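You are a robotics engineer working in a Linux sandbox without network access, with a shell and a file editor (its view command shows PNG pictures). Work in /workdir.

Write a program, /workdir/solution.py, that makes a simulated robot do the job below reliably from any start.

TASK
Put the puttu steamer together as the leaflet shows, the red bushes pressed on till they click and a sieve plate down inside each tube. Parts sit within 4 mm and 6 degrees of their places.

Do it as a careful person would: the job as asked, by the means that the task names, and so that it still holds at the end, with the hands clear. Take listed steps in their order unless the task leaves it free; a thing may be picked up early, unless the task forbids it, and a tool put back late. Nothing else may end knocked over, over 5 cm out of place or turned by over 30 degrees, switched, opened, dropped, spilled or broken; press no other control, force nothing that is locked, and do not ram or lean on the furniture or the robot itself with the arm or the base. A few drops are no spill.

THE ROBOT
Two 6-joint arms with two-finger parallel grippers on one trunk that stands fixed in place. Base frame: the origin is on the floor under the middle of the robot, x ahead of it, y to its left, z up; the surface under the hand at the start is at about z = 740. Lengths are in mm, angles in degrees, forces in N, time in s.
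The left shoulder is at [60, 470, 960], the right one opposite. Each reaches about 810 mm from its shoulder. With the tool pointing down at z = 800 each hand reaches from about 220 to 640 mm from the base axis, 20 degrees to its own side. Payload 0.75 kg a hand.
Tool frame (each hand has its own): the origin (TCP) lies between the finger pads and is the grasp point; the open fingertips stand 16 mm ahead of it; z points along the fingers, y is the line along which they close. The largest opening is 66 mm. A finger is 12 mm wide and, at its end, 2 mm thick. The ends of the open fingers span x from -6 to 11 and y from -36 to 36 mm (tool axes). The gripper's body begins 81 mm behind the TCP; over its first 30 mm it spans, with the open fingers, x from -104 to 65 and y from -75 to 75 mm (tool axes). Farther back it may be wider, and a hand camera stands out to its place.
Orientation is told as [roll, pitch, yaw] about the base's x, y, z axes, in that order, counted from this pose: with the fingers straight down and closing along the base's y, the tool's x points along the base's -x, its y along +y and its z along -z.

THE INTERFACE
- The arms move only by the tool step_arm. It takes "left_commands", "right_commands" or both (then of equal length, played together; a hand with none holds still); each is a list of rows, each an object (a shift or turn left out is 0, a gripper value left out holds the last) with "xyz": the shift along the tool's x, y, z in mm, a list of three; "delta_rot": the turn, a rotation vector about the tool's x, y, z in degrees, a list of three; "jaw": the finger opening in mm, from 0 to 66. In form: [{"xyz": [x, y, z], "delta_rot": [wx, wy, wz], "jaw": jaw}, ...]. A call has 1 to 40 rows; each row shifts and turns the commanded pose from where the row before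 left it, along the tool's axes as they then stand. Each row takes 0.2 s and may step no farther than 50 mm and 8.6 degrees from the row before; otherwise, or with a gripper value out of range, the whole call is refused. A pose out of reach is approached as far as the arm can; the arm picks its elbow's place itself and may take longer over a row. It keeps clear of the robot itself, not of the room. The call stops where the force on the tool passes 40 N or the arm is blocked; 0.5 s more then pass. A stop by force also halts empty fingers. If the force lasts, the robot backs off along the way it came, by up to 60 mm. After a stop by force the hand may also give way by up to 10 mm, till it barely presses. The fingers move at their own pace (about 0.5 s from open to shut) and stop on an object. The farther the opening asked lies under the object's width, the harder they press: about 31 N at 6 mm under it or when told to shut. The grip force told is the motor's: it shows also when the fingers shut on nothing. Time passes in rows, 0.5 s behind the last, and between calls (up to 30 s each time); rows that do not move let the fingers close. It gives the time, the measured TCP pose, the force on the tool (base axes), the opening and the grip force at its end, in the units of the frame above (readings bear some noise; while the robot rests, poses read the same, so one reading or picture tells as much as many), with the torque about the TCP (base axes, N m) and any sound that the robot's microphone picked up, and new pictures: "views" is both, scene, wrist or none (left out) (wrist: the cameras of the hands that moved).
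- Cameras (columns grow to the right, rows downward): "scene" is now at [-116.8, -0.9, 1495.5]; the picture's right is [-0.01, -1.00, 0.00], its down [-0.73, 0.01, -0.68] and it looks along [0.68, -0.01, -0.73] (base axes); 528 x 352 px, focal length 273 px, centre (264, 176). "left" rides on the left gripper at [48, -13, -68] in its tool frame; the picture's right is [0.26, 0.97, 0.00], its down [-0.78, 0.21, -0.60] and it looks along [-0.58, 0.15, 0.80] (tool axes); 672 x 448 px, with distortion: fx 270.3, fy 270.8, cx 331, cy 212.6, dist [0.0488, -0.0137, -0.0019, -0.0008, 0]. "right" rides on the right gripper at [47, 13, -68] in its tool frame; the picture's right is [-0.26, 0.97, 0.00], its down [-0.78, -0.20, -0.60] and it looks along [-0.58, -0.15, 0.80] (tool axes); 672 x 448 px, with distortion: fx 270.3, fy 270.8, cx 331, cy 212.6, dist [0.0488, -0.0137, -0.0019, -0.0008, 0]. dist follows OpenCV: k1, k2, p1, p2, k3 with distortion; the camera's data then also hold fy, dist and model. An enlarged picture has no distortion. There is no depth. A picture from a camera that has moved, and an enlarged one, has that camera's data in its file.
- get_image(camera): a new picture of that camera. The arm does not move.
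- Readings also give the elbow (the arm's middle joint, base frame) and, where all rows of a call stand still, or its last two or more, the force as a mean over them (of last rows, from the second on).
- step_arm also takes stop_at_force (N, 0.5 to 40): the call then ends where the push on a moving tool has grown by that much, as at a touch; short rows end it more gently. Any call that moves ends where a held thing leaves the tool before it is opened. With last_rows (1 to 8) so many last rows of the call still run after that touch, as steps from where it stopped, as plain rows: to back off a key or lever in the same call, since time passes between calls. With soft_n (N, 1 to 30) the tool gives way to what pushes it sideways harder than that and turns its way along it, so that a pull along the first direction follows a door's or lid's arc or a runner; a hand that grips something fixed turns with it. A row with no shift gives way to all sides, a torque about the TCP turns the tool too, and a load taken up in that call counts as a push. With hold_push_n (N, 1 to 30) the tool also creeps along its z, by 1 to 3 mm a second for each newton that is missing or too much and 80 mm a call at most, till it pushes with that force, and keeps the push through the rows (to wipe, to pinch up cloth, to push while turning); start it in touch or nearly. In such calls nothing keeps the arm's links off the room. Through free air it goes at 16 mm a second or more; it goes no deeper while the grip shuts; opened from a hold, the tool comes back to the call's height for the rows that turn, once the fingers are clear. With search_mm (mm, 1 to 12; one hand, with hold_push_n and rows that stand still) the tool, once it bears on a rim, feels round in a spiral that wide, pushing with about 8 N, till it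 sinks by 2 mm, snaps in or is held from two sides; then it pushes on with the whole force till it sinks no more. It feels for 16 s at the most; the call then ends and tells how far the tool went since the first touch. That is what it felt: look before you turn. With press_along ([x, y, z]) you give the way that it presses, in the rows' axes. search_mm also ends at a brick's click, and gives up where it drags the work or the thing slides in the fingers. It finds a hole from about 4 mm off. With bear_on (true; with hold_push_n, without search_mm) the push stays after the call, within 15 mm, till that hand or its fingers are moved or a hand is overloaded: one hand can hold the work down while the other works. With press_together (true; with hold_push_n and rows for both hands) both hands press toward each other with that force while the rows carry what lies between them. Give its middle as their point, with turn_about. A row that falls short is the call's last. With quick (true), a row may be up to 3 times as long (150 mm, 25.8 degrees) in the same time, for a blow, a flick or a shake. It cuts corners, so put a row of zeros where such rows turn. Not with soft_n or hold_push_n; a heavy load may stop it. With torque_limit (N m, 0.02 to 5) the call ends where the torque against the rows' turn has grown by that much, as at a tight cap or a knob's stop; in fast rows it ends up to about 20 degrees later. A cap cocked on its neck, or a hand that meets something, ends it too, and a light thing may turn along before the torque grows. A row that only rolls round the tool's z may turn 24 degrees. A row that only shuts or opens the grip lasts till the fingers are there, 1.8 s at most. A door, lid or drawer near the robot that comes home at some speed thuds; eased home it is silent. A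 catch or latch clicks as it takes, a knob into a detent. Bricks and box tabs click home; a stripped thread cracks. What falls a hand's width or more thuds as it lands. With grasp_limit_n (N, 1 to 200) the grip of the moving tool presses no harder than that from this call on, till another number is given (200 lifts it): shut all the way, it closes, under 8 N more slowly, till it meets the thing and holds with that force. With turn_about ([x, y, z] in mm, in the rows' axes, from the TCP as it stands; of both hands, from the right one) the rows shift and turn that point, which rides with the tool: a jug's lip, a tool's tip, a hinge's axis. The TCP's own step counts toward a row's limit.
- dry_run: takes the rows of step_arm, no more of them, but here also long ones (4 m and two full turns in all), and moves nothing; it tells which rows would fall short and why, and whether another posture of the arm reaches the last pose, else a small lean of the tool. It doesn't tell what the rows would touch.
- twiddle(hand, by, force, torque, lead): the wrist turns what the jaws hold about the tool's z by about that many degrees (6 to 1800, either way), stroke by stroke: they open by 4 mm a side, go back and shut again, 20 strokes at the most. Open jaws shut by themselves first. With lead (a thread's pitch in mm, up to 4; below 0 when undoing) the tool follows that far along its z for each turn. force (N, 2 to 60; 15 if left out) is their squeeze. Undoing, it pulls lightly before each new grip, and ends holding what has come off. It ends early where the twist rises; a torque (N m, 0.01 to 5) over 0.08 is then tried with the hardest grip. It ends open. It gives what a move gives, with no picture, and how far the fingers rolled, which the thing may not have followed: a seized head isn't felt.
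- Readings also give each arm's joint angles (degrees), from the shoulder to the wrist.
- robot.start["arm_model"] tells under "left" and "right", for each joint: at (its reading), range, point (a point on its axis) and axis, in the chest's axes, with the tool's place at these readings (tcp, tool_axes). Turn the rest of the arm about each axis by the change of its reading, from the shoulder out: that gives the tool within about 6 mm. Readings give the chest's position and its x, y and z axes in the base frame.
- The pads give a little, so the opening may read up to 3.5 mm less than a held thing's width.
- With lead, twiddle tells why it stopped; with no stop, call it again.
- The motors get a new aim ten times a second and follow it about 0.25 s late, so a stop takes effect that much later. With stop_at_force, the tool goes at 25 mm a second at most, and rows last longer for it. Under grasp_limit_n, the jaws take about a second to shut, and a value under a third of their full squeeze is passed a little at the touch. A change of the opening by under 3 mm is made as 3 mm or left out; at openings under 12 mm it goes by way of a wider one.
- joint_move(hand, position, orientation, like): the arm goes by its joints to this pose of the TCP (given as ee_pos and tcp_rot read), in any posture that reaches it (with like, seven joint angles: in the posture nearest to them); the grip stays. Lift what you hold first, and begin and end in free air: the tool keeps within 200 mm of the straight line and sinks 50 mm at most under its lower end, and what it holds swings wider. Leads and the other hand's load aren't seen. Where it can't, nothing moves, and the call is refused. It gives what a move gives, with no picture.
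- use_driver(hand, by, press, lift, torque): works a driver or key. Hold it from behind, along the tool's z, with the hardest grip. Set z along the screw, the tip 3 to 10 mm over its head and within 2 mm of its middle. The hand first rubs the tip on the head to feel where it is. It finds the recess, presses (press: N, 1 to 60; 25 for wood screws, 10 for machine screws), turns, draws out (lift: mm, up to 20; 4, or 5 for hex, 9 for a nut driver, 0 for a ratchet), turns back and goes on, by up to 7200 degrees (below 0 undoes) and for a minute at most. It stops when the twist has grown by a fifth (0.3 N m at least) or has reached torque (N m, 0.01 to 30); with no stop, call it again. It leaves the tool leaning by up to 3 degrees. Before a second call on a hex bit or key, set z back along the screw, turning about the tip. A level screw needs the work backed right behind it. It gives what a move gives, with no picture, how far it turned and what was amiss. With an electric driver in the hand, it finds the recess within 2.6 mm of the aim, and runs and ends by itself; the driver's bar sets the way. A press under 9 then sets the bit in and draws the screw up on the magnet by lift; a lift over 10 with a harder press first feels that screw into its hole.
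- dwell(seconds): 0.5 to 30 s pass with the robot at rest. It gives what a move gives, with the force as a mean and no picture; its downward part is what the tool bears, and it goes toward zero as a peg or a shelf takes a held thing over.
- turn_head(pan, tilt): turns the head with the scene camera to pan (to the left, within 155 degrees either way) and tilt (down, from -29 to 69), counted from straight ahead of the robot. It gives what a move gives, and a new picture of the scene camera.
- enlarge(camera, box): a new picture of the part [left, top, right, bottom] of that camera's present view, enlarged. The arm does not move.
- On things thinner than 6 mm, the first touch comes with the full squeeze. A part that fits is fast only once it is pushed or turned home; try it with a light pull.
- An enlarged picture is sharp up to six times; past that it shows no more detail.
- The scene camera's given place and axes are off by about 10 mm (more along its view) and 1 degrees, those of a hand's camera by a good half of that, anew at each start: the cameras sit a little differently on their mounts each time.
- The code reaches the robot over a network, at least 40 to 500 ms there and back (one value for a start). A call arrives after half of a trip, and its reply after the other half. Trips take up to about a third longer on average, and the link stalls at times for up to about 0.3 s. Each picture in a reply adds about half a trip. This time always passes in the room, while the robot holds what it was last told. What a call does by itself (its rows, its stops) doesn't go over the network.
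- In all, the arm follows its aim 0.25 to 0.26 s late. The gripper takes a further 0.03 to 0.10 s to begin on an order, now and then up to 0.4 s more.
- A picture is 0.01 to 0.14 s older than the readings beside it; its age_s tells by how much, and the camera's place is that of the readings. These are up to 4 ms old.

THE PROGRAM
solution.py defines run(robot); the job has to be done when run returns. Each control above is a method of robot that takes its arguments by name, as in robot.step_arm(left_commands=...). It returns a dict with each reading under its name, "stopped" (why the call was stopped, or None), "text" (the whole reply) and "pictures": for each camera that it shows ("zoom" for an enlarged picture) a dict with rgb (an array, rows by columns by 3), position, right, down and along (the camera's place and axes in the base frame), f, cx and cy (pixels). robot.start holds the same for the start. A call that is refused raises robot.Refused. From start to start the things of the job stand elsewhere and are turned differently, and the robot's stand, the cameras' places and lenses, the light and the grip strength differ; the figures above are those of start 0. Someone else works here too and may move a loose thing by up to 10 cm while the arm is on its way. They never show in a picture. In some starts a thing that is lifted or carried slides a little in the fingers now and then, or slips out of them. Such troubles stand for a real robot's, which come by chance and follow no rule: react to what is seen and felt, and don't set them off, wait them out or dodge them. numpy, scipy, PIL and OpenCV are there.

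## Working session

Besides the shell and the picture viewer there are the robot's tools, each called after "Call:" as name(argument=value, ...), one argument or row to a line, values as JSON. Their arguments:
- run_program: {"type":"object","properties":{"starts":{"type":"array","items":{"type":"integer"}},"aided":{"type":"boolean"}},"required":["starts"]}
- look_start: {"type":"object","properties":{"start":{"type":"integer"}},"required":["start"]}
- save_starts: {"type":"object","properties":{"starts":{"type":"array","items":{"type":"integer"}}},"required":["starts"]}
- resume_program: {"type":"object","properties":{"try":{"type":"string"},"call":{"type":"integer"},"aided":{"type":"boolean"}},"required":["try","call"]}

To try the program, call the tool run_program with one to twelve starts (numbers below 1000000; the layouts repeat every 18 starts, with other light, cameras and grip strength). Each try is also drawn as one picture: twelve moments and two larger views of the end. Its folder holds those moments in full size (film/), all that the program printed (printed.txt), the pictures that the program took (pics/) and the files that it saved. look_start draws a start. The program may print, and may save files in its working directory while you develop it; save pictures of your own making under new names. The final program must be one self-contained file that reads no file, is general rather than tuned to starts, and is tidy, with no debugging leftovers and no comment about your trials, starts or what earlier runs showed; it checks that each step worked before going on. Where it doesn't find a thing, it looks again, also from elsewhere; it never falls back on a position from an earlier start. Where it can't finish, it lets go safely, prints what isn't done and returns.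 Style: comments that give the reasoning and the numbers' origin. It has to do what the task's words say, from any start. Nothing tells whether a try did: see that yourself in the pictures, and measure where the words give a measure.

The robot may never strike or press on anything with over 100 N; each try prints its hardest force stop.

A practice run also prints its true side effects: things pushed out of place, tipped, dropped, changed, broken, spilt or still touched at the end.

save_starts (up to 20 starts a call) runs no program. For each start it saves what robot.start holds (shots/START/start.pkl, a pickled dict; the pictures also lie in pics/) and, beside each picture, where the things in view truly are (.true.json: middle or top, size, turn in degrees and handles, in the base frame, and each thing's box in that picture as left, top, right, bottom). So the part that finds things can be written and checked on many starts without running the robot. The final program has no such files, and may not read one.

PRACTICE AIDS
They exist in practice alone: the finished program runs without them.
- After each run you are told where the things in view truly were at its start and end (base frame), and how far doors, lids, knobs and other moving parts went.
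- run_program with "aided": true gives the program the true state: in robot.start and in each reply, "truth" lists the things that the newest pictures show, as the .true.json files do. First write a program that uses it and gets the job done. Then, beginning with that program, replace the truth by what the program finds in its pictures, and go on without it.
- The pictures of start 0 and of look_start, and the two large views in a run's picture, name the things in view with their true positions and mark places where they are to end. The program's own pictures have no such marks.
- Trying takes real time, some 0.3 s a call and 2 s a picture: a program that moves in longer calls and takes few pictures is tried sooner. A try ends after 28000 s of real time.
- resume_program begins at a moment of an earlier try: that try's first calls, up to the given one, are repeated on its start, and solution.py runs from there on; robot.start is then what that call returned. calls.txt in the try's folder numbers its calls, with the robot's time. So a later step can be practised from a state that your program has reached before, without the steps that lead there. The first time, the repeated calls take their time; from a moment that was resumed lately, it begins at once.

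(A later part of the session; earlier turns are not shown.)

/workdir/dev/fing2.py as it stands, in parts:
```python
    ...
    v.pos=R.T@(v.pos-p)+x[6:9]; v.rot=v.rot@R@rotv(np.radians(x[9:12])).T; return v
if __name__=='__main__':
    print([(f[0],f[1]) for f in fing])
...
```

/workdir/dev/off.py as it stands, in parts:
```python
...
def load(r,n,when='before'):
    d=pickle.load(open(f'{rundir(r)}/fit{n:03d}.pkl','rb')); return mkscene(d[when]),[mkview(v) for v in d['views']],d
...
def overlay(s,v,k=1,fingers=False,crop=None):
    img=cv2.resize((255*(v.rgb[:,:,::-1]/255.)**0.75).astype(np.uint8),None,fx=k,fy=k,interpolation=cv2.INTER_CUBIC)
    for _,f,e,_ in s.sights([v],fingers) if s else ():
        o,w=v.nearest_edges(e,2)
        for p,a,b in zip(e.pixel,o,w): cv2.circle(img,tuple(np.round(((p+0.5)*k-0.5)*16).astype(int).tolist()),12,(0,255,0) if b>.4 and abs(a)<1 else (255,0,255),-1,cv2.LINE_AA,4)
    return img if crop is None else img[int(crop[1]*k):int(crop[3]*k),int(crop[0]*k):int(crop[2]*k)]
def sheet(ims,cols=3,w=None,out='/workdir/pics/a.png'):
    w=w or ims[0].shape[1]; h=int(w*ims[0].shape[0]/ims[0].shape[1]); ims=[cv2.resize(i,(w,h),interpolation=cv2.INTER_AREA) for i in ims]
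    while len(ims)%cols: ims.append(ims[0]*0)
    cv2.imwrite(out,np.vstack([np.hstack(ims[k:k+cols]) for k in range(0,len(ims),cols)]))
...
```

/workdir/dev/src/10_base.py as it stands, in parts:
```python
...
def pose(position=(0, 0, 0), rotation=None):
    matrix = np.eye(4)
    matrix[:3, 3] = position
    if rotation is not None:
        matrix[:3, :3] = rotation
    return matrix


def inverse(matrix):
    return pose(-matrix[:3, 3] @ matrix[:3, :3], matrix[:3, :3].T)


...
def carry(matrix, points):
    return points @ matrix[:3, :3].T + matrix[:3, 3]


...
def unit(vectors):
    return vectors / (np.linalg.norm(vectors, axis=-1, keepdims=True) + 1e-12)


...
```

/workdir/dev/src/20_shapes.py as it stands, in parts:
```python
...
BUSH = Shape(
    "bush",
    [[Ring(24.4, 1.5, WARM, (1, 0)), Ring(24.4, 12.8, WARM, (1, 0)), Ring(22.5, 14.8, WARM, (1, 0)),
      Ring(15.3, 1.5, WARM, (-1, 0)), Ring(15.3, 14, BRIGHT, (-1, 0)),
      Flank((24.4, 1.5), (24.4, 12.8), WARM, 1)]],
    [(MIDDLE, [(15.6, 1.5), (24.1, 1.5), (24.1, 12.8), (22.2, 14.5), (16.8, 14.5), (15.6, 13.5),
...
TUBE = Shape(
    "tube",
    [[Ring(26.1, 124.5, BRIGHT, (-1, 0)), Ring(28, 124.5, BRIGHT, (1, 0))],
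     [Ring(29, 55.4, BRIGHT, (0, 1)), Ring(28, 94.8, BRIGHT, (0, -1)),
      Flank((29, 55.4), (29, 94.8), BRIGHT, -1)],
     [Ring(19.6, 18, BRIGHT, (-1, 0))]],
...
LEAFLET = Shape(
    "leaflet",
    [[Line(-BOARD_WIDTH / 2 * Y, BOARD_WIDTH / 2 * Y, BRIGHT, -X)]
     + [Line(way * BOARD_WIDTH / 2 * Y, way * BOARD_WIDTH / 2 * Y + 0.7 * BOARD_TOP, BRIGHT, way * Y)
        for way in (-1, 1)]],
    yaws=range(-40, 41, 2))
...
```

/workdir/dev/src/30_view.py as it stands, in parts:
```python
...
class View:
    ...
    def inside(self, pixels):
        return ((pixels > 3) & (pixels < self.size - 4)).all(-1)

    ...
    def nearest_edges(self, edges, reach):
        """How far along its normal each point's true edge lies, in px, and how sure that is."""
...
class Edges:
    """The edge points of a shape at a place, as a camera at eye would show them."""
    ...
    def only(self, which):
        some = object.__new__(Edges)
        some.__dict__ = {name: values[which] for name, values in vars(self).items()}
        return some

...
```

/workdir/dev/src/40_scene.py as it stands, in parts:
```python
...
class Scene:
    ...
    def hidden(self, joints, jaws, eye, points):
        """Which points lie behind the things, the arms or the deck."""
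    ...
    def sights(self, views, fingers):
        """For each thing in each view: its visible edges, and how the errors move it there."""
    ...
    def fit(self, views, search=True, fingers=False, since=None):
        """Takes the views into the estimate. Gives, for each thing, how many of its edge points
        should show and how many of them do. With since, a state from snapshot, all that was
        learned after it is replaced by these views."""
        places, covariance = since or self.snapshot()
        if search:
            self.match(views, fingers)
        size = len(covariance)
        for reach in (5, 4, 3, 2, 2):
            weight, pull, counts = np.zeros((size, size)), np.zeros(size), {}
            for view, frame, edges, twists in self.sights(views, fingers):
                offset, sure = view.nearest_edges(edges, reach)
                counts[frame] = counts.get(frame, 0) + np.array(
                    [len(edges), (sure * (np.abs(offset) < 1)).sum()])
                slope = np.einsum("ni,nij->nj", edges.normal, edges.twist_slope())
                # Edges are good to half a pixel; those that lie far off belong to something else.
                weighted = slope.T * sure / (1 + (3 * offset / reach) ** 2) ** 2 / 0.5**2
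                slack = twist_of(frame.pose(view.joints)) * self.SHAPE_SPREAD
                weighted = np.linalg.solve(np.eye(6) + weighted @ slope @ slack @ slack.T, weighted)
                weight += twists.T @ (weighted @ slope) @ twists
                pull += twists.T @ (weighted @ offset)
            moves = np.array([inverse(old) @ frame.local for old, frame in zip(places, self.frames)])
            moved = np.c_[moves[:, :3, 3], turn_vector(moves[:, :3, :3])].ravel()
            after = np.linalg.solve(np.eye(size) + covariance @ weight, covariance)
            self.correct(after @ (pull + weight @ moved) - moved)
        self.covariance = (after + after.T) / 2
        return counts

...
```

Call:
run_program(
  starts=[0,1,2,3,4,5],
  aided=true,
)

```text
start 0: the program ran to its end; ended at 184 s after 114 calls; force stops 0; side effects: none; picture: runs/018_start0/film.png
truly, at the start (base frame, mm): steamer pot middle [428.0, -15.0, 780.0], turned -97.0 degrees; nozzle lid middle [437.0, 246.0, 762.0], turned -6.0 degrees; puttu tube middle [633.0, -431.0, 803.0], turned -139.0 degrees; sieve plate middle [602.0, -107.0, 797.0], turned -65.0 degrees; vented cap middle [423.0, -475.0, 760.0], turned -76.0 degrees; puttu tube middle [489.0, -278.0, 803.0], turned 39.0 degrees; sieve plate middle [398.0, -309.0, 797.0], turned 66.0 degrees; vented cap middle [434.0, -184.0, 760.0], turned -171.0 degrees; puttu tube middle [308.0, -447.0, 803.0], turned -180.0 degrees; sieve plate middle [260.0, -289.0, 797.0], turned 99.0 degrees; vented cap middle [251.0, -45.0, 760.0], turned 167.0 degrees; rubber bush middle [230.0, 175.0, 747.0], turned -178.0 degrees; rubber bush middle [265.0, 52.0, 747.0], turned 95.0 degrees; rubber bush middle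 [267.0, 408.0, 747.0], turned 168.0 degrees; leaflet middle [667.0, 292.0, 873.0], turned -85.0 degrees
truly, at the end (base frame, mm): steamer pot middle [428.0, -15.0, 780.0], turned -97.0 degrees; nozzle lid middle [437.0, 246.0, 762.0], turned -6.0 degrees; puttu tube middle [633.0, -431.0, 803.0], turned -139.0 degrees; sieve plate middle [602.0, -107.0, 797.0], turned -65.0 degrees; vented cap middle [423.0, -475.0, 760.0], turned -76.0 degrees; puttu tube middle [489.0, -278.0, 803.0], turned 39.0 degrees; sieve plate middle [398.0, -309.0, 797.0], turned 66.0 degrees; vented cap middle [434.0, -184.0, 760.0], turned -171.0 degrees; puttu tube middle [308.0, -447.0, 803.0], turned -180.0 degrees; sieve plate middle [260.0, -289.0, 797.0], turned 99.0 degrees; vented cap middle [251.0, -45.0, 760.0], turned 167.0 degrees; rubber bush middle [230.0, 175.0, 747.0], turned -178.0 degrees; rubber bush middle [265.0, 52.0, 747.0], turned 95.0 degrees; rubber bush middle [267.0, 408.0, 747.0], turned 168.0 degrees
[16] detect scene pot 0.93 [446. -22.]
[16] detect scene pot 0.4 [404. 218.]
[16] detect scene pot 0.34 [760. 528.]
[16] detect scene lid 0.96 [450. 240.]
[16] detect scene lid 0.26 [266. -54.]
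[16] detect scene bush 0.75 [280.  44.]
[16] detect scene bush 0.74 [278. 398.]
[16] detect scene bush 0.41 [478. 714.]
[16] detect scene bush 0.41 [478. 720.]
[16] detect scene bush 0.31 [416. 722.]
[16] detect scene tube 0.91 [ 512. -288.]
[16] detect scene tube 0.89 [ 664. -446.]
[16] detect scene tube 0.85 [ 332. -464.]
[16] detect scene cap 0.95 [ 454. -194.]
[16] detect scene cap 0.86 [ 448. -492.]
[16] detect scene cap 0.69 [268. -54.]
[16] detect scene cap 0.46 [ 608. -112.]
[16] detect scene cap 0.44 [ 412. -314.]
[16] detect scene cap 0.42 [ 266. -296.]
[16] detect scene cap 0.37 [ 598. -350.]
[16] detect scene cap 0.36 [ 580. -316.]
[16] detect scene sieve 1.0 [ 624. -116.]
[16] detect scene sieve 1.0 [ 420. -322.]
[16] detect scene sieve 0.67 [ 280. -302.]
[16] detect scene sieve 0.55 [ 718. -474.]
[16] detect scene sieve 0.55 [ 718. -474.]
[16] detect scene sieve 0.55 [ 718. -474.]
[16] detect scene sieve 0.52 [ 714. -480.]
[16] detect scene sieve 0.47 [ 810. -522.]
[16] detect scene sieve 0.47 [ 804. -538.]
[16] detect scene sieve 0.47 [ 640. -334.]
[16] detect scene sieve 0.43 [ 622. -346.]
[16] detect scene sieve 0.42 [ 430. -556.]
[16] detect scene sieve 0.42 [ 430. -556.]
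[16] detect scene sieve 0.4 [530. 704.]
[16] detect scene sieve 0.36 [460. 704.]
[16] detect scene sieve 0.35 [ 586. -330.]
[112] detect left bush 1.0 [232. 172.]
missing [] errs pot[ 2.1 -3.  -0.1] lid[ 3.  -3.2 -0.1] bush[ 2.7 -2.9  0.6] bush[ 3.4 -3.7  0.6] tube[ 1.9 -3.3 -0.5] tube[ 0.9 -2.8 -0.7] tube[ 1.8 -2.7 -0.6] cap[ 1.6 -3.3 -0.1] cap[ 1.2 -2.4 -0.1] cap[ 2.4 -2.9  0. ] sieve[ 1.7 -4.1 -0.1] sieve[ 1.8 -2.2  0.3] sieve[ 2.  -1.9  0.2] bush[ 3.  -2.8  0.6]
left tool [ 0.28 -0.08  1.07] cam [ 36.98 -12.14 -64.8 ]
right tool [-0.08  0.2  -0.09] cam [ 47.72  14.96 -62.72]
cpu 14 calls 114

start 1: the program ran to its end; ended at 183 s after 102 calls; force stops 0; side effects: none; picture: runs/018_start1/film.png
truly, at the start (base frame, mm): steamer pot middle [416.0, 87.0, 780.0], turned 179.0 degrees; nozzle lid middle [498.0, 375.0, 762.0], turned -68.0 degrees; puttu tube middle [495.0, -125.0, 803.0], turned 176.0 degrees; sieve plate middle [628.0, -74.0, 797.0], turned -87.0 degrees; vented cap middle [264.0, -11.0, 760.0], turned -108.0 degrees; puttu tube middle [615.0, 13.0, 803.0], turned -100.0 degrees; sieve plate middle [431.0, -208.0, 797.0], turned -53.0 degrees; vented cap middle [279.0, -148.0, 760.0], turned -103.0 degrees; puttu tube middle [588.0, -250.0, 803.0], turned -6.0 degrees; sieve plate middle [509.0, -309.0, 797.0], turned -171.0 degrees; vented cap middle [232.0, -293.0, 760.0], turned -88.0 degrees; rubber bush middle [275.0, 173.0, 747.0], turned -57.0 degrees; rubber bush middle [323.0, 321.0, 747.0], turned -83.0 degrees; rubber bush middle [277.0, 433.0, 747.0], turned -81.0 degrees
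truly, at the end (base frame, mm): steamer pot middle [416.0, 87.0, 780.0], turned 179.0 degrees; nozzle lid middle [498.0, 375.0, 762.0], turned -68.0 degrees; puttu tube middle [495.0, -125.0, 803.0], turned 176.0 degrees; sieve plate middle [628.0, -74.0, 797.0], turned -87.0 degrees; vented cap middle [264.0, -11.0, 760.0], turned -108.0 degrees; puttu tube middle [615.0, 13.0, 803.0], turned -100.0 degrees; sieve plate middle [431.0, -208.0, 797.0], turned -53.0 degrees; vented cap middle [279.0, -148.0, 760.0], turned -103.0 degrees; puttu tube middle [588.0, -250.0, 803.0], turned -6.0 degrees; sieve plate middle [509.0, -309.0, 797.0], turned -171.0 degrees; vented cap middle [232.0, -293.0, 760.0], turned -88.0 degrees; rubber bush middle [275.0, 173.0, 747.0], turned -57.0 degrees; rubber bush middle [323.0, 321.0, 747.0], turned -83.0 degrees; rubber bush middle [277.0, 433.0, 747.0], turned -81.0 degrees
2. 318.]
[16] detect scene bush 0.94 [282. 166.]
[16] detect scene bush 0.94 [282. 430.]
[16] detect scene bush 0.39 [728. -14.]
[16] detect scene bush 0.32 [ 586. -154.]
[16] detect scene bush 0.31 [778.  74.]
[16] detect scene bush 0.3 [626. 378.]
[16] detect scene tube 0.86 [ 620. -264.]
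[16] detect scene tube 0.85 [640.  10.]
[16] detect scene tube 0.85 [ 518. -134.]
[16] detect scene tube 0.36 [614. 248.]
[16] detect scene tube 0.35 [612. 244.]
[16] detect scene tube 0.34 [ 544. -238.]
[16] detect scene tube 0.34 [ 544. -238.]
[16] detect scene tube 0.32 [562.   8.]
[16] detect scene tube 0.31 [586.   6.]
[16] detect scene tube 0.31 [ 456. -122.]
[16] detect scene tube 0.31 [584. 148.]
[16] detect scene tube 0.31 [584. 148.]
[16] detect scene cap 0.96 [278. -22.]
[16] detect scene cap 0.94 [ 296. -162.]
[16] detect scene cap 0.92 [ 250. -312.]
[16] detect scene cap 0.63 [ 524. -318.]
[16] detect scene cap 0.63 [ 524. -318.]
[16] detect scene cap 0.63 [638. -80.]
[16] detect scene cap 0.61 [ 440. -216.]
[16] detect scene cap 0.51 [ 626. -148.]
[16] detect scene cap 0.51 [ 626. -148.]
[16] detect scene cap 0.43 [744.  -8.]
[16] detect scene cap 0.42 [ 694. -288.]
[16] detect scene cap 0.41 [ 730. -282.]
[16] detect scene cap 0.41 [752.  28.]
[16] detect scene cap 0.41 [ 746. -298.]
[16] detect scene cap 0.4 [ 616. -134.]
[16] detect scene sieve 1.0 [ 454. -222.]
[16] detect scene sieve 1.0 [ 536. -326.]
[16] detect scene sieve 0.99 [654. -82.]
[16] detect scene sieve 0.77 [ 672. -280.]
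[16] detect scene sieve 0.77 [ 672. -280.]
[16] detect scene sieve 0.76 [ 668. -284.]
[16] detect scene sieve 0.76 [ 668. -284.]
[16] detect scene sieve 0.73 [692.  12.]
[16] detect scene sieve 0.67 [692.   8.]
[16] detect scene sieve 0.61 [ 772. -316.]
[16] detect scene sieve 0.57 [ 758. -326.]
[16] detect scene sieve 0.57 [ 630. -168.]
[16] detect scene sieve 0.56 [782.   2.]
[16] detect scene sieve 0.55 [784.   2.]
[16] detect scene sieve 0.53 [196. 660.]
[16] detect scene sieve 0.45 [ 214. -420.]
[16] detect scene sieve 0.43 [ 218. -568.]
missing [] errs pot[ 1.3 -1.3 -0.3] lid[ 1.5 -2.  -0.2] bush[ 1.8 -2.2  0.6] bush[ 1.5 -1.7  0.6] bush[ 1.7 -2.2  0.7] tube[ 2.3 -0.4 -0.6] tube[ 2.1 -0.6 -0.5] tube[ 1.9 -0.6 -0.4] cap[ 2.3 -1.8 -0.1] cap[ 2.4 -1.1 -0. ] cap[ 2.3 -1.  -0. ] sieve[ 1.9 -0.8  0.1] sieve[ 2.2 -0.8  0. ] sieve[ 1.3 -1.3  0.2]
left tool [0.24 0.08 0.7 ] cam [ 47.1  -14.59 -70.63]
right tool [-0.34 -0.06  0.32] cam [ 54.14  14.31 -73.33]
cpu 13 calls 102

start 2: the program crashed; ended at 54 s after 34 calls; force stops 0; side effects: none; picture: runs/018_start2/film.png
truly, at the start (base frame, mm): steamer pot middle [512.0, 129.0, 780.0], turned -90.0 degrees; nozzle lid middle [537.0, 387.0, 762.0], turned -18.0 degrees; puttu tube middle [585.0, -189.0, 803.0], turned 55.0 degrees; sieve plate middle [360.0, 51.0, 797.0], turned 169.0 degrees; vented cap middle [343.0, -70.0, 760.0], turned -115.0 degrees; puttu tube middle [550.0, -86.0, 803.0], turned -90.0 degrees; sieve plate middle [503.0, -8.0, 797.0], turned 74.0 degrees; vented cap middle [460.0, -181.0, 760.0], turned 67.0 degrees; puttu tube middle [417.0, -329.0, 803.0], turned -14.0 degrees; sieve plate middle [560.0, -306.0, 797.0], turned 143.0 degrees; vented cap middle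 [336.0, -205.0, 760.0], turned -93.0 degrees; rubber bush middle [358.0, 192.0, 747.0], turned 85.0 degrees; rubber bush middle [307.0, 277.0, 747.0], turned 121.0 degrees; rubber bush middle [298.0, 409.0, 747.0], turned -99.0 degrees
truly, at the end (base frame, mm): steamer pot middle [512.0, 129.0, 780.0], turned -90.0 degrees; nozzle lid middle [537.0, 387.0, 762.0], turned -18.0 degrees; puttu tube middle [585.0, -189.0, 803.0], turned 55.0 degrees; sieve plate middle [360.0, 51.0, 797.0], turned 169.0 degrees; vented cap middle [343.0, -70.0, 760.0], turned -115.0 degrees; puttu tube middle [550.0, -86.0, 803.0], turned -90.0 degrees; sieve plate middle [503.0, -8.0, 797.0], turned 74.0 degrees; vented cap middle [460.0, -181.0, 760.0], turned 67.0 degrees; puttu tube middle [417.0, -329.0, 803.0], turned -14.0 degrees; sieve plate middle [560.0, -306.0, 797.0], turned 143.0 degrees; vented cap middle [336.0, -205.0, 760.0], turned -93.0 degrees; rubber bush middle [358.0, 192.0, 747.0], turned 85.0 degrees; rubber bush middle [307.0, 277.0, 747.0], turned 121.0 degrees; rubber bush middle [298.0, 409.0, 747.0], turned -99.0 degrees; leaflet middle [771.0, 351.0, 873.0], turned -89.0 degrees
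2 [ 652. -150.]
[16] detect scene tube 0.92 [558. -82.]
[16] detect scene tube 0.92 [ 422. -328.]
[16] detect scene tube 0.92 [ 592. -186.]
[16] detect scene cap 0.95 [ 340. -202.]
[16] detect scene cap 0.92 [350. -66.]
[16] detect scene cap 0.86 [ 466. -178.]
[16] detect scene cap 0.47 [496.  -8.]
[16] detect scene cap 0.45 [ 552. -298.]
[16] detect scene cap 0.43 [352.  54.]
[16] detect scene cap 0.43 [352.  54.]
[16] detect scene cap 0.41 [496.   0.]
[16] detect scene cap 0.41 [ 508. -388.]
[16] detect scene cap 0.37 [628. -90.]
[16] detect scene cap 0.37 [ 518. -376.]
[16] detect scene cap 0.36 [ 476. -364.]
[16] detect scene cap 0.35 [670. -88.]
[16] detect scene cap 0.35 [ 664. -208.]
[16] detect scene cap 0.35 [ 690. -232.]
[16] detect scene cap 0.34 [ 668. -104.]
[16] detect scene sieve 1.0 [ 566. -304.]
[16] detect scene sieve 1.0 [510.  -4.]
[16] detect scene sieve 1.0 [366.  56.]
[16] detect scene sieve 0.72 [ 640. -198.]
[16] detect scene sieve 0.56 [ 732. -212.]
[16] detect scene sieve 0.54 [700. -92.]
[16] detect scene sieve 0.53 [ 678. -106.]
[16] detect scene sieve 0.52 [ 718. -230.]
[16] detect scene sieve 0.49 [ 522. -400.]
[16] detect scene sieve 0.49 [ 538. -386.]
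[16] detect scene sieve 0.49 [ 532. -382.]
[16] detect scene sieve 0.47 [ 526. -380.]
[16] detect scene sieve 0.42 [640. -88.]
   [34] >> left hand out of reach, approached as far as the arm can: row 22 (row 22: joint 5 at its end (1 is at the shoulder); short by 4.0 mm and 4.0 degrees)
cpu 8 calls 34
Traceback (most recent call last):
  File "solution.py", line 1136, in run
    try: _run(_R)
         ~~~~^^^^
  File "solution.py", line 1083, in run
    calibrate(body, view)
    ~~~~~~~~~^^^^^^^^^^^^
  File "solution.py", line 1072, in calibrate
    arm.travel(tool, margin=50)
    ~~~~~~~~~~^^^^^^^^^^^^^^^^^
  File "solution.py", line 873, in travel
    self.command([pose(self.SAG) @ tool for tool in tools])
    ~~~~~~~~~~~~^^^^^^^^^^^^^^^^^^^^^^^^^^^^^^^^^^^^^^^^^^^
  File "solution.py", line 869, in command
    return self.play(rows, **options)
           ~~~~~~~~~^^^^^^^^^^^^^^^^^
  File "solution.py", line 845, in play
    raise Trouble(f"the {self.side} arm stopped: {reply['stopped'] or 'out of reach'}")
<run_path>.Trouble: the left arm stopped: out of reach

start 3: the program ran to its end; ended at 190 s after 100 calls; force stops 0; side effects: none; picture: runs/018_start3/film.png
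truly, at the start (base frame, mm): steamer pot middle [380.0, 67.0, 780.0], turned 101.0 degrees; nozzle lid middle [430.0, 333.0, 762.0], turned -21.0 degrees; puttu tube middle [617.0, -10.0, 803.0], turned -162.0 degrees; sieve plate middle [453.0, -354.0, 797.0], turned 4.0 degrees; vented cap middle [495.0, -149.0, 760.0], turned -166.0 degrees; puttu tube middle [387.0, -157.0, 803.0], turned -150.0 degrees; sieve plate middle [322.0, -258.0, 797.0], turned -27.0 degrees; vented cap middle [513.0, -263.0, 760.0], turned -19.0 degrees; puttu tube middle [717.0, -130.0, 803.0], turned 32.0 degrees; sieve plate middle [257.0, -379.0, 797.0], turned 4.0 degrees; vented cap middle [343.0, -403.0, 760.0], turned -23.0 degrees; rubber bush middle [272.0, 220.0, 747.0], turned 8.0 degrees; rubber bush middle [273.0, 294.0, 747.0], turned 105.0 degrees; rubber bush middle [236.0, 405.0, 747.0], turned 24.0 degrees; leaflet middle [700.0, 278.0, 873.0], turned -97.0 degrees
truly, at the end (base frame, mm): steamer pot middle [380.0, 67.0, 780.0], turned 101.0 degrees; nozzle lid middle [430.0, 333.0, 762.0], turned -21.0 degrees; puttu tube middle [617.0, -10.0, 803.0], turned -162.0 degrees; sieve plate middle [453.0, -354.0, 797.0], turned 4.0 degrees; vented cap middle [495.0, -149.0, 760.0], turned -166.0 degrees; puttu tube middle [387.0, -157.0, 803.0], turned -150.0 degrees; sieve plate middle [322.0, -258.0, 797.0], turned -27.0 degrees; vented cap middle [513.0, -263.0, 760.0], turned -19.0 degrees; puttu tube middle [717.0, -130.0, 803.0], turned 32.0 degrees; sieve plate middle [257.0, -379.0, 797.0], turned 4.0 degrees; vented cap middle [343.0, -403.0, 760.0], turned -23.0 degrees; rubber bush middle [272.0, 220.0, 747.0], turned 8.0 degrees; rubber bush middle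 [273.0, 294.0, 747.0], turned 105.0 degrees; rubber bush middle [236.0, 405.0, 747.0], turned 24.0 degrees
[16] detect scene pot 0.87 [380.  66.]
[16] detect scene pot 0.39 [388. 298.]
[16] detect scene pot 0.37 [388. 296.]
[16] detect scene pot 0.34 [374. 292.]
[16] detect scene pot 0.34 [374. 292.]
[16] detect scene lid 0.97 [430. 328.]
[16] detect scene bush 0.96 [276. 288.]
[16] detect scene bush 0.95 [274. 216.]
[16] detect scene bush 0.9 [240. 398.]
[16] detect scene tube 0.92 [ 708. -126.]
[16] detect scene tube 0.9 [ 386. -154.]
[16] detect scene tube 0.87 [612. -10.]
[16] detect scene tube 0.36 [560. 212.]
[16] detect scene tube 0.31 [524. 120.]
[16] detect scene cap 0.93 [ 344. -396.]
[16] detect scene cap 0.89 [ 514. -258.]
[16] detect scene cap 0.74 [ 494. -146.]
[16] detect scene cap 0.46 [ 250. -368.]
[16] detect scene cap 0.45 [688. -10.]
[16] detect scene cap 0.43 [ 800. -140.]
[16] detect scene cap 0.43 [ 800. -140.]
[16] detect scene cap 0.42 [ 440. -344.]
[16] detect scene cap 0.4 [712.   8.]
[16] detect scene cap 0.38 [ 318. -246.]
[16] detect scene cap 0.36 [714. -26.]
[16] detect scene sieve 1.0 [ 324. -254.]
[16] detect scene sieve 1.0 [ 454. -348.]
[16] detect scene sieve 1.0 [ 260. -372.]
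[16] detect scene sieve 0.75 [ 772. -136.]
[16] detect scene sieve 0.74 [ 772. -136.]
[16] detect scene sieve 0.71 [ 770. -138.]
[16] detect scene sieve 0.7 [ 770. -138.]
[16] detect scene sieve 0.62 [664. -10.]
[16] detect scene sieve 0.54 [754.  -4.]
[16] detect scene sieve 0.5 [764. -16.]
[16] detect scene sieve 0.42 [200. 646.]
missing [] errs pot[-7.2  0.4 -0.1] lid[-5.9 -0.4 -0.4] bush[-5.5 -0.4  0.6] bush[-5.6  0.   0.6] bush[-6.3 -0.9  0.6] tube[-7.2  0.2 -0.6] tube[-6.9  0.5 -0.4] tube[-6.8  0.6 -0.5] cap[-7.6  1.4 -0.1] cap[-7.2  0.6 -0.1] cap[-7.4  0.4 -0.2] sieve[-7.2  0.9  0.2] sieve[-7.4  1.   0.1] sieve[-7.   2.4  0.2]
left tool [-0.5  -0.18 -0.57] cam [ 57.16 -12.98 -73.88]
right tool [-0.37  0.46 -0.42] cam [ 53.25   8.92 -66.71]
cpu 13 calls 100

start 4: the program ran to its end; ended at 157 s after 101 calls; force stops 0; side effects: none; picture: runs/018_start4/film.png
truly, at the start (base frame, mm): steamer pot middle [348.0, 41.0, 780.0], turned -179.0 degrees; nozzle lid middle [466.0, 278.0, 762.0], turned -71.0 degrees; puttu tube middle [601.0, -253.0, 803.0], turned -70.0 degrees; sieve plate middle [440.0, -106.0, 797.0], turned -160.0 degrees; vented cap middle [321.0, -119.0, 760.0], turned -66.0 degrees; puttu tube middle [692.0, -279.0, 803.0], turned -76.0 degrees; sieve plate middle [332.0, -352.0, 797.0], turned 153.0 degrees; vented cap middle [396.0, -267.0, 760.0], turned 98.0 degrees; puttu tube middle [532.0, -114.0, 803.0], turned -160.0 degrees; sieve plate middle [486.0, -275.0, 797.0], turned 34.0 degrees; vented cap middle [255.0, -228.0, 760.0], turned 171.0 degrees; rubber bush middle [540.0, 13.0, 747.0], turned 80.0 degrees; rubber bush middle [276.0, 348.0, 747.0], turned 148.0 degrees; rubber bush middle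 [444.0, 475.0, 747.0], turned -127.0 degrees
truly, at the end (base frame, mm): steamer pot middle [348.0, 41.0, 780.0], turned -179.0 degrees; nozzle lid middle [466.0, 278.0, 762.0], turned -71.0 degrees; puttu tube middle [601.0, -253.0, 803.0], turned -70.0 degrees; sieve plate middle [440.0, -106.0, 797.0], turned -160.0 degrees; vented cap middle [321.0, -119.0, 760.0], turned -66.0 degrees; puttu tube middle [692.0, -279.0, 803.0], turned -76.0 degrees; sieve plate middle [332.0, -352.0, 797.0], turned 153.0 degrees; vented cap middle [396.0, -267.0, 760.0], turned 98.0 degrees; puttu tube middle [532.0, -114.0, 803.0], turned -160.0 degrees; sieve plate middle [486.0, -275.0, 797.0], turned 34.0 degrees; vented cap middle [255.0, -228.0, 760.0], turned 171.0 degrees; rubber bush middle [540.0, 13.0, 747.0], turned 80.0 degrees; rubber bush middle [276.0, 348.0, 747.0], turned 148.0 degrees; rubber bush middle [444.0, 475.0, 747.0], turned -127.0 degrees
[16] detect scene pot 0.94 [350.  44.]
[16] detect scene pot 0.44 [422. 256.]
[16] detect scene lid 0.93 [472. 286.]
[16] detect scene bush 0.96 [548.  18.]
[16] detect scene bush 0.95 [452. 486.]
[16] detect scene bush 0.87 [278. 354.]
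[16] detect scene bush 0.35 [ 798. -304.]
[16] detect scene tube 0.94 [ 608. -250.]
[16] detect scene tube 0.93 [ 538. -110.]
[16] detect scene tube 0.79 [ 700. -276.]
[16] detect scene tube 0.43 [660. 122.]
[16] detect scene tube 0.42 [694.  16.]
[16] detect scene tube 0.34 [636.  24.]
[16] detect scene tube 0.32 [666.  96.]
[16] detect scene cap 0.95 [ 400. -262.]
[16] detect scene cap 0.94 [ 326. -116.]
[16] detect scene cap 0.71 [ 258. -224.]
[16] detect scene cap 0.44 [ 476. -268.]
[16] detect scene cap 0.44 [ 476. -262.]
[16] detect scene cap 0.43 [ 784. -306.]
[16] detect scene cap 0.41 [ 326. -344.]
[16] detect scene cap 0.39 [ 438. -100.]
[16] detect scene cap 0.37 [ 432. -102.]
[16] detect scene cap 0.37 [ 604. -124.]
[16] detect scene cap 0.36 [ 648. -122.]
[16] detect scene cap 0.35 [ 628. -146.]
[16] detect scene sieve 1.0 [ 446. -102.]
[16] detect scene sieve 1.0 [ 492. -272.]
[16] detect scene sieve 1.0 [ 336. -348.]
[16] detect scene sieve 0.47 [ 678. -136.]
[16] detect scene sieve 0.47 [ 670. -122.]
[16] detect scene sieve 0.46 [ 662. -144.]
[16] detect scene sieve 0.46 [ 676. -126.]
[16] detect scene sieve 0.37 [ 762. -292.]
missing [] errs pot[-4.1 -1.6  0.1] lid[-4.4 -1.9  0. ] bush[-4.5 -0.6  0.4] bush[-4.5 -1.7  0.5] bush[-4.1 -1.5  0.5] tube[-3.1 -0.  -0.7] tube[-3.  -0.5 -0.4] tube[-4.1 -0.3 -0.7] cap[-3.8 -0.1 -0.1] cap[-3.2 -1.  -0.1] cap[-3.8 -1.  -0.1] sieve[-3.8 -0.4  0.2] sieve[-3.4 -0.7  0.2] sieve[-2.9  0.   0.2]
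left tool [ 0.02  0.15 -0.27] cam [ 42.52 -14.44 -73.86]
right tool [0.08 0.15 0.11] cam [ 52.79  11.34 -70.32]
cpu 14 calls 101

start 5: the program ran to its end; ended at 208 s after 101 calls; force stops 0; side effects: none; picture: runs/018_start5/film.png
truly, at the start (base frame, mm): steamer pot middle [496.0, 65.0, 780.0], turned -89.0 degrees; nozzle lid middle [560.0, 285.0, 762.0], turned -70.0 degrees; puttu tube middle [632.0, -206.0, 803.0], turned -38.0 degrees; sieve plate middle [477.0, -121.0, 797.0], turned -28.0 degrees; vented cap middle [357.0, -87.0, 760.0], turned 44.0 degrees; puttu tube middle [701.0, -76.0, 803.0], turned 141.0 degrees; sieve plate middle [568.0, -89.0, 797.0], turned 146.0 degrees; vented cap middle [446.0, -250.0, 760.0], turned -98.0 degrees; puttu tube middle [732.0, -334.0, 803.0], turned 103.0 degrees; sieve plate middle [536.0, -331.0, 797.0], turned -167.0 degrees; vented cap middle [494.0, -454.0, 760.0], turned -17.0 degrees; rubber bush middle [377.0, 244.0, 747.0], turned 22.0 degrees; rubber bush middle [366.0, 381.0, 747.0], turned -50.0 degrees; rubber bush middle [473.0, 446.0, 747.0], turned -141.0 degrees
truly, at the end (base frame, mm): steamer pot middle [496.0, 65.0, 780.0], turned -89.0 degrees; nozzle lid middle [560.0, 285.0, 762.0], turned -70.0 degrees; puttu tube middle [632.0, -206.0, 803.0], turned -38.0 degrees; sieve plate middle [477.0, -121.0, 797.0], turned -28.0 degrees; vented cap middle [357.0, -87.0, 760.0], turned 44.0 degrees; puttu tube middle [701.0, -76.0, 803.0], turned 141.0 degrees; sieve plate middle [568.0, -89.0, 797.0], turned 146.0 degrees; vented cap middle [446.0, -250.0, 760.0], turned -98.0 degrees; puttu tube middle [732.0, -334.0, 803.0], turned 103.0 degrees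; sieve plate middle [536.0, -331.0, 797.0], turned -167.0 degrees; vented cap middle [494.0, -454.0, 760.0], turned -17.0 degrees; rubber bush middle [377.0, 244.0, 747.0], turned 22.0 degrees; rubber bush middle [366.0, 381.0, 747.0], turned -50.0 degrees; rubber bush middle [473.0, 446.0, 747.0], turned -141.0 degrees
[16] detect scene pot 0.75 [510.  34.]
[16] detect scene pot 0.46 [520. 226.]
[16] detect scene lid 0.88 [584. 254.]
[16] detect scene bush 0.94 [500. 420.]
[16] detect scene bush 0.94 [388. 358.]
[16] detect scene bush 0.94 [396. 218.]
[16] detect scene bush 0.39 [ 248. -302.]
[16] detect scene bush 0.38 [ 246. -354.]
[16] detect scene bush 0.36 [574. 726.]
[16] detect scene bush 0.35 [254. 608.]
[16] detect scene bush 0.34 [248.  54.]
[16] detect scene bush 0.33 [238. 206.]
[16] detect scene tube 0.87 [ 720. -120.]
[16] detect scene tube 0.86 [ 644. -250.]
[16] detect scene tube 0.84 [ 746. -388.]
[16] detect scene tube 0.39 [730.  62.]
[16] detect scene tube 0.32 [716. 138.]
[16] detect scene cap 0.94 [ 364. -118.]
[16] detect scene cap 0.89 [ 450. -288.]
[16] detect scene cap 0.86 [ 492. -502.]
[16] detect scene cap 0.55 [ 566. -126.]
[16] detect scene cap 0.51 [ 528. -366.]
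[16] detect scene cap 0.51 [ 528. -366.]
[16] detect scene cap 0.47 [ 472. -156.]
[16] detect scene cap 0.45 [ 476. -152.]
[16] detect scene cap 0.42 [ 722. -276.]
[16] detect scene cap 0.39 [ 808. -128.]
[16] detect scene cap 0.37 [ 752. -308.]
[16] detect scene cap 0.35 [ 772. -302.]
[16] detect scene cap 0.32 [ 770. -284.]
[16] detect scene sieve 1.0 [ 582. -128.]
[16] detect scene sieve 1.0 [ 540. -376.]
[16] detect scene sieve 1.0 [ 488. -158.]
[16] detect scene sieve 0.65 [ 698. -272.]
[16] detect scene sieve 0.63 [ 780. -130.]
[16] detect scene sieve 0.56 [ 806. -414.]
[16] detect scene sieve 0.54 [ 796. -312.]
[16] detect scene sieve 0.52 [ 816. -428.]
[16] detect scene sieve 0.5 [ 258. -258.]
[16] detect scene sieve 0.48 [ 234. -184.]
[16] detect scene sieve 0.44 [258. 468.]
[16] detect scene sieve 0.43 [246. 160.]
[16] detect scene sieve 0.43 [252. 314.]
[16] detect scene sieve 0.42 [242.  50.]
[16] detect scene sieve 0.41 [324. 702.]
[16] detect scene sieve 0.39 [254. 358.]
[16] detect scene sieve 0.37 [244.  78.]
[16] detect scene sieve 0.37 [244. 532.]
[16] detect scene sieve 0.37 [244. 532.]
[16] detect scene sieve 0.37 [ 260. -194.]
missing [] errs pot[-0.1 -5.6 -0.2] lid[ 0.  -6.8 -0.1] bush[ 1.8 -7.   0.7] bush[ 1.8 -6.7  0.5] bush[ 0.9 -6.   0.5] tube[ 0.3 -7.  -0.6] tube[-0.9 -6.5 -0.4] tube[-1.2 -7.  -0.6] cap[-0.4 -5.6 -0.1] cap[-1.4 -5.4 -0.1] cap[-2.7 -5.4  0. ] sieve[-0.3 -6.7  0.2] sieve[-1.3 -6.   0.1] sieve[-0.  -6.   0.1]
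left tool [-0.29  0.09 -0.49] cam [ 52.54 -14.39 -70.67]
right tool [ 0.06 -0.17  0.21] cam [ 45.25   6.25 -69.3 ]
cpu 13 calls 101
```

```bash
cd /workdir/dev; cat > edgestat.py <<'E'
from off import *
def edgestat(items,names=None,reach=3,sel=None):
    """items: (scene, views). per edge: match rate and regression of dr, dh"""
    S={}
    for s,views in items:
        for v in views:
            eye=s.cameras[v.camera].pose(v.joints)
            for t in s.things:
                if names and t.shape.name not in names: continue
                if sel and not sel(s,t): continue
                P=t.pose(v.joints)
                for k,ed in enumerate([e for p in t.shape.patches for e in p]):
                    e=Edges(t.shape._replace(patches=[[ed]]),P,v,eye)
                    e=e.only(e.ahead&v.inside(e.pixel))
                    if len(e)==0: continue
                    e=e.only(~s.hidden(v.joints,v.jaws,eye[:3,3],e.point))
                    if len(e)==0: continue
                    o,w=v.nearest_edges(e,reach)
                    L=carry(inverse(P),e.point); at=np.array(getattr(ed,'at',(0,0)))
                    out=unit(np.c_[L[:,:2]-at,0*L[:,0]])@P[:3,:3].T
                    if t.shape is LEAFLET: out=np.tile(P[:3,0],(len(e),1))
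                    g=np.einsum('ni,nij->nj',e.normal,e.slope)
                    toward=(out*unit((eye[:3,3]-e.point)*(1,1,0))).sum(1)
                    S.setdefault((t.shape.name,k),[ed,[]])[1].append(np.c_[o,w,(g*out).sum(1),g@P[:3,2],toward,np.full(len(e),v.camera=='scene')])
    for (n,k),(ed,R) in sorted(S.items(),key=lambda x:x[0]):
        R=np.vstack(R); o,w,A=R[:,0],R[:,1],R[:,2:4]; x=np.zeros(2)
        for _ in range(8):
            ww=w/(1+((o-A@x)/0.7)**2)**2; x=np.linalg.solve(A.T@(A*ww[:,None])+np.eye(2),A.T@(ww*o))
        good=w*(np.abs(o)<1); good2=w*(np.abs(o-A@x)<1)
        f=lambda m:f"{good2[m].mean():.2f}" if m.any() else '  - '
        print(n,k,type(ed).__name__,np.round(np.array(ed[:2],float),1).tolist(),'n',len(R),f"good {good.mean():.2f}->{good2.mean():.2f} near {f(R[:,4]>.5)} side {f(abs(R[:,4])<=.5)} far {f(R[:,4]<-.5)} head {f(R[:,5]>0)}",'dr,dh',x)
if __name__=='__main__':
    items=[]
    for r in(0,1,3,4,5):
        s,vs,d=load(f'018_start{r}',22,'after'); items.append((s,vs))
    edgestat(items)
    s,vs=items[1]
    ims=[]
    for v in vs:
        for sight in s.sights([v],False):
            if sight[1].shape in (TUBE,BUSH) and len(sight[2])>(150 if sight[1].shape is TUBE else 85):
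                c=sight[2].pixel.mean(0); c=np.clip(c,(45,45),v.size-45); ims.append(overlay(s,v,4,False,(c[0]-45,c[1]-45,c[0]+45,c[1]+45)))
    print(len(ims)); sheet(ims[:12],4,350)
E
python3 edgestat.py
```

```text
bush 0 Ring [24.4, 1.5] n 1547 good 0.86->0.97 near 0.99 side 0.95 far   -  head 1.00 dr,dh [-0.18  1.04]
bush 1 Ring [24.4, 12.8] n 2977 good 0.63->0.68 near 0.10 side 0.89 far 0.97 head 0.67 dr,dh [ 0.4  -0.78]
bush 2 Ring [22.5, 14.8] n 2864 good 0.42->0.56 near 0.30 side 0.43 far 0.87 head 0.78 dr,dh [0.71 0.12]
bush 3 Ring [15.3, 1.5] n 844 good 0.84->0.92 near   -  side 0.74 far 0.96 head 0.99 dr,dh [-0.67  0.61]
bush 4 Ring [15.3, 14.0] n 2022 good 0.93->0.96 near 0.91 side 0.95 far 0.99 head 0.99 dr,dh [-0.18 -0.62]
bush 5 Flank [[24.4, 1.5], [24.4, 12.8]] n 734 good 0.97->0.97 near   -  side 0.97 far   -  head 1.00 dr,dh [ 0.04 -0.  ]
cap 0 Ring [27.1, 19.5] n 4086 good 0.90->0.90 near 0.89 side 0.96 far 0.87 head 0.97 dr,dh [ 0.15 -0.2 ]
cap 1 Ring [7.9, 22.5] n 964 good 0.60->0.85 near 0.91 side 0.73 far   -  head 0.87 dr,dh [-0.47  1.23]
cap 2 Ring [9.9, 36.3] n 2042 good 0.62->0.65 near 0.23 side 0.86 far 0.82 head 0.73 dr,dh [-0.31 -0.32]
cap 3 Flank [[7.9, 22.5], [9.9, 36.3]] n 982 good 0.87->0.96 near 1.00 side 0.96 far   -  head 1.00 dr,dh [-0.56  0.08]
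leaflet 0 Line [[-0.0, -210.0, -0.0], [0.0, 210.0, 0.0]] n 1069 good 0.96->0.97 near   -  side 0.92 far 0.98 head 1.00 dr,dh [-0.46  0.54]
leaflet 1 Line [[-0.0, -210.0, -0.0], [67.2, -210.0, 185.5]] n 911 good 0.27->0.29 near   -  side 0.29 far 0.29 head 0.43 dr,dh [ 1.   -0.36]
leaflet 2 Line [[0.0, 210.0, 0.0], [67.2, 210.0, 185.5]] n 480 good 0.29->0.29 near   -  side 0.22 far 0.32 head 0.19 dr,dh [ 0.43 -0.16]
lid 0 Ring [85.0, 10.4] n 2661 good 0.94->0.96 near 0.99 side 0.97 far 0.95 head 1.00 dr,dh [ 0.26 -0.49]
lid 1 Ring [8.5, 12.0] n 186 good 0.76->0.88 near 0.96 side 0.76 far   -  head 0.91 dr,dh [-0.69 -0.01]
lid 2 Ring [10.8, 40.0] n 435 good 0.63->0.65 near 0.11 side 0.89 far 0.92 head 0.63 dr,dh [-0.38 -0.42]
lid 3 Flank [[8.5, 12.0], [10.8, 40.0]] n 288 good 0.94->0.99 near   -  side 0.99 far   -  head 1.00 dr,dh [-0.48  0.04]
lid 4 Ring [12.0, 27.0] n 489 good 0.74->0.92 near 0.91 side 0.88 far 0.96 head 0.99 dr,dh [-0.61 -0.11]
lid 5 Ring [12.0, 27.0] n 497 good 0.72->0.90 near 0.94 side 0.84 far 0.92 head 0.93 dr,dh [-0.86 -0.04]
lid 6 Ring [12.0, 27.0] n 398 good 0.75->0.90 near 0.90 side 0.88 far 0.93 head 0.94 dr,dh [-0.8  -0.07]
pot 0 Ring [83.3, 79.5] n 3410 good 0.77->0.84 near 0.76 side 0.87 far 0.85 head 0.97 dr,dh [ 0.41 -0.48]
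pot 1 Ring [80.1, 79.5] n 3340 good 0.47->0.66 near 0.52 side 0.80 far 0.63 head 0.92 dr,dh [-0.54 -1.03]
sieve 0 Ring [24.2, 2.0] n 4100 good 0.96->0.98 near 0.98 side 0.98 far 0.97 head 1.00 dr,dh [0.28 0.05]
tube 0 Ring [26.1, 124.5] n 3265 good 0.56->0.81 near 0.90 side 0.86 far 0.68 head 0.89 dr,dh [-0.83 -1.07]
tube 1 Ring [28.0, 124.5] n 3510 good 0.40->0.58 near 0.46 side 0.64 far 0.64 head 0.89 dr,dh [ 0.84 -0.85]
tube 2 Ring [29.0, 55.4] n 2308 good 0.78->0.79 near 0.99 side 0.57 far   -  head 0.82 dr,dh [-0.3  -0.34]
tube 3 Ring [28.0, 94.8] n 1970 good 0.42->0.66 near 0.75 side 0.55 far   -  head 0.59 dr,dh [-0.42 -2.24]
tube 4 Flank [[29.0, 55.4], [29.0, 94.8]] n 1675 good 0.80->0.82 near   -  side 0.82 far   -  head 0.91 dr,dh [-0.42  0.  ]
tube 5 Ring [19.6, 18.0] n 96 good 0.70->0.95 near 0.75 side 0.95 far 0.96 head   -  dr,dh [-0.89 -0.17]
12
```

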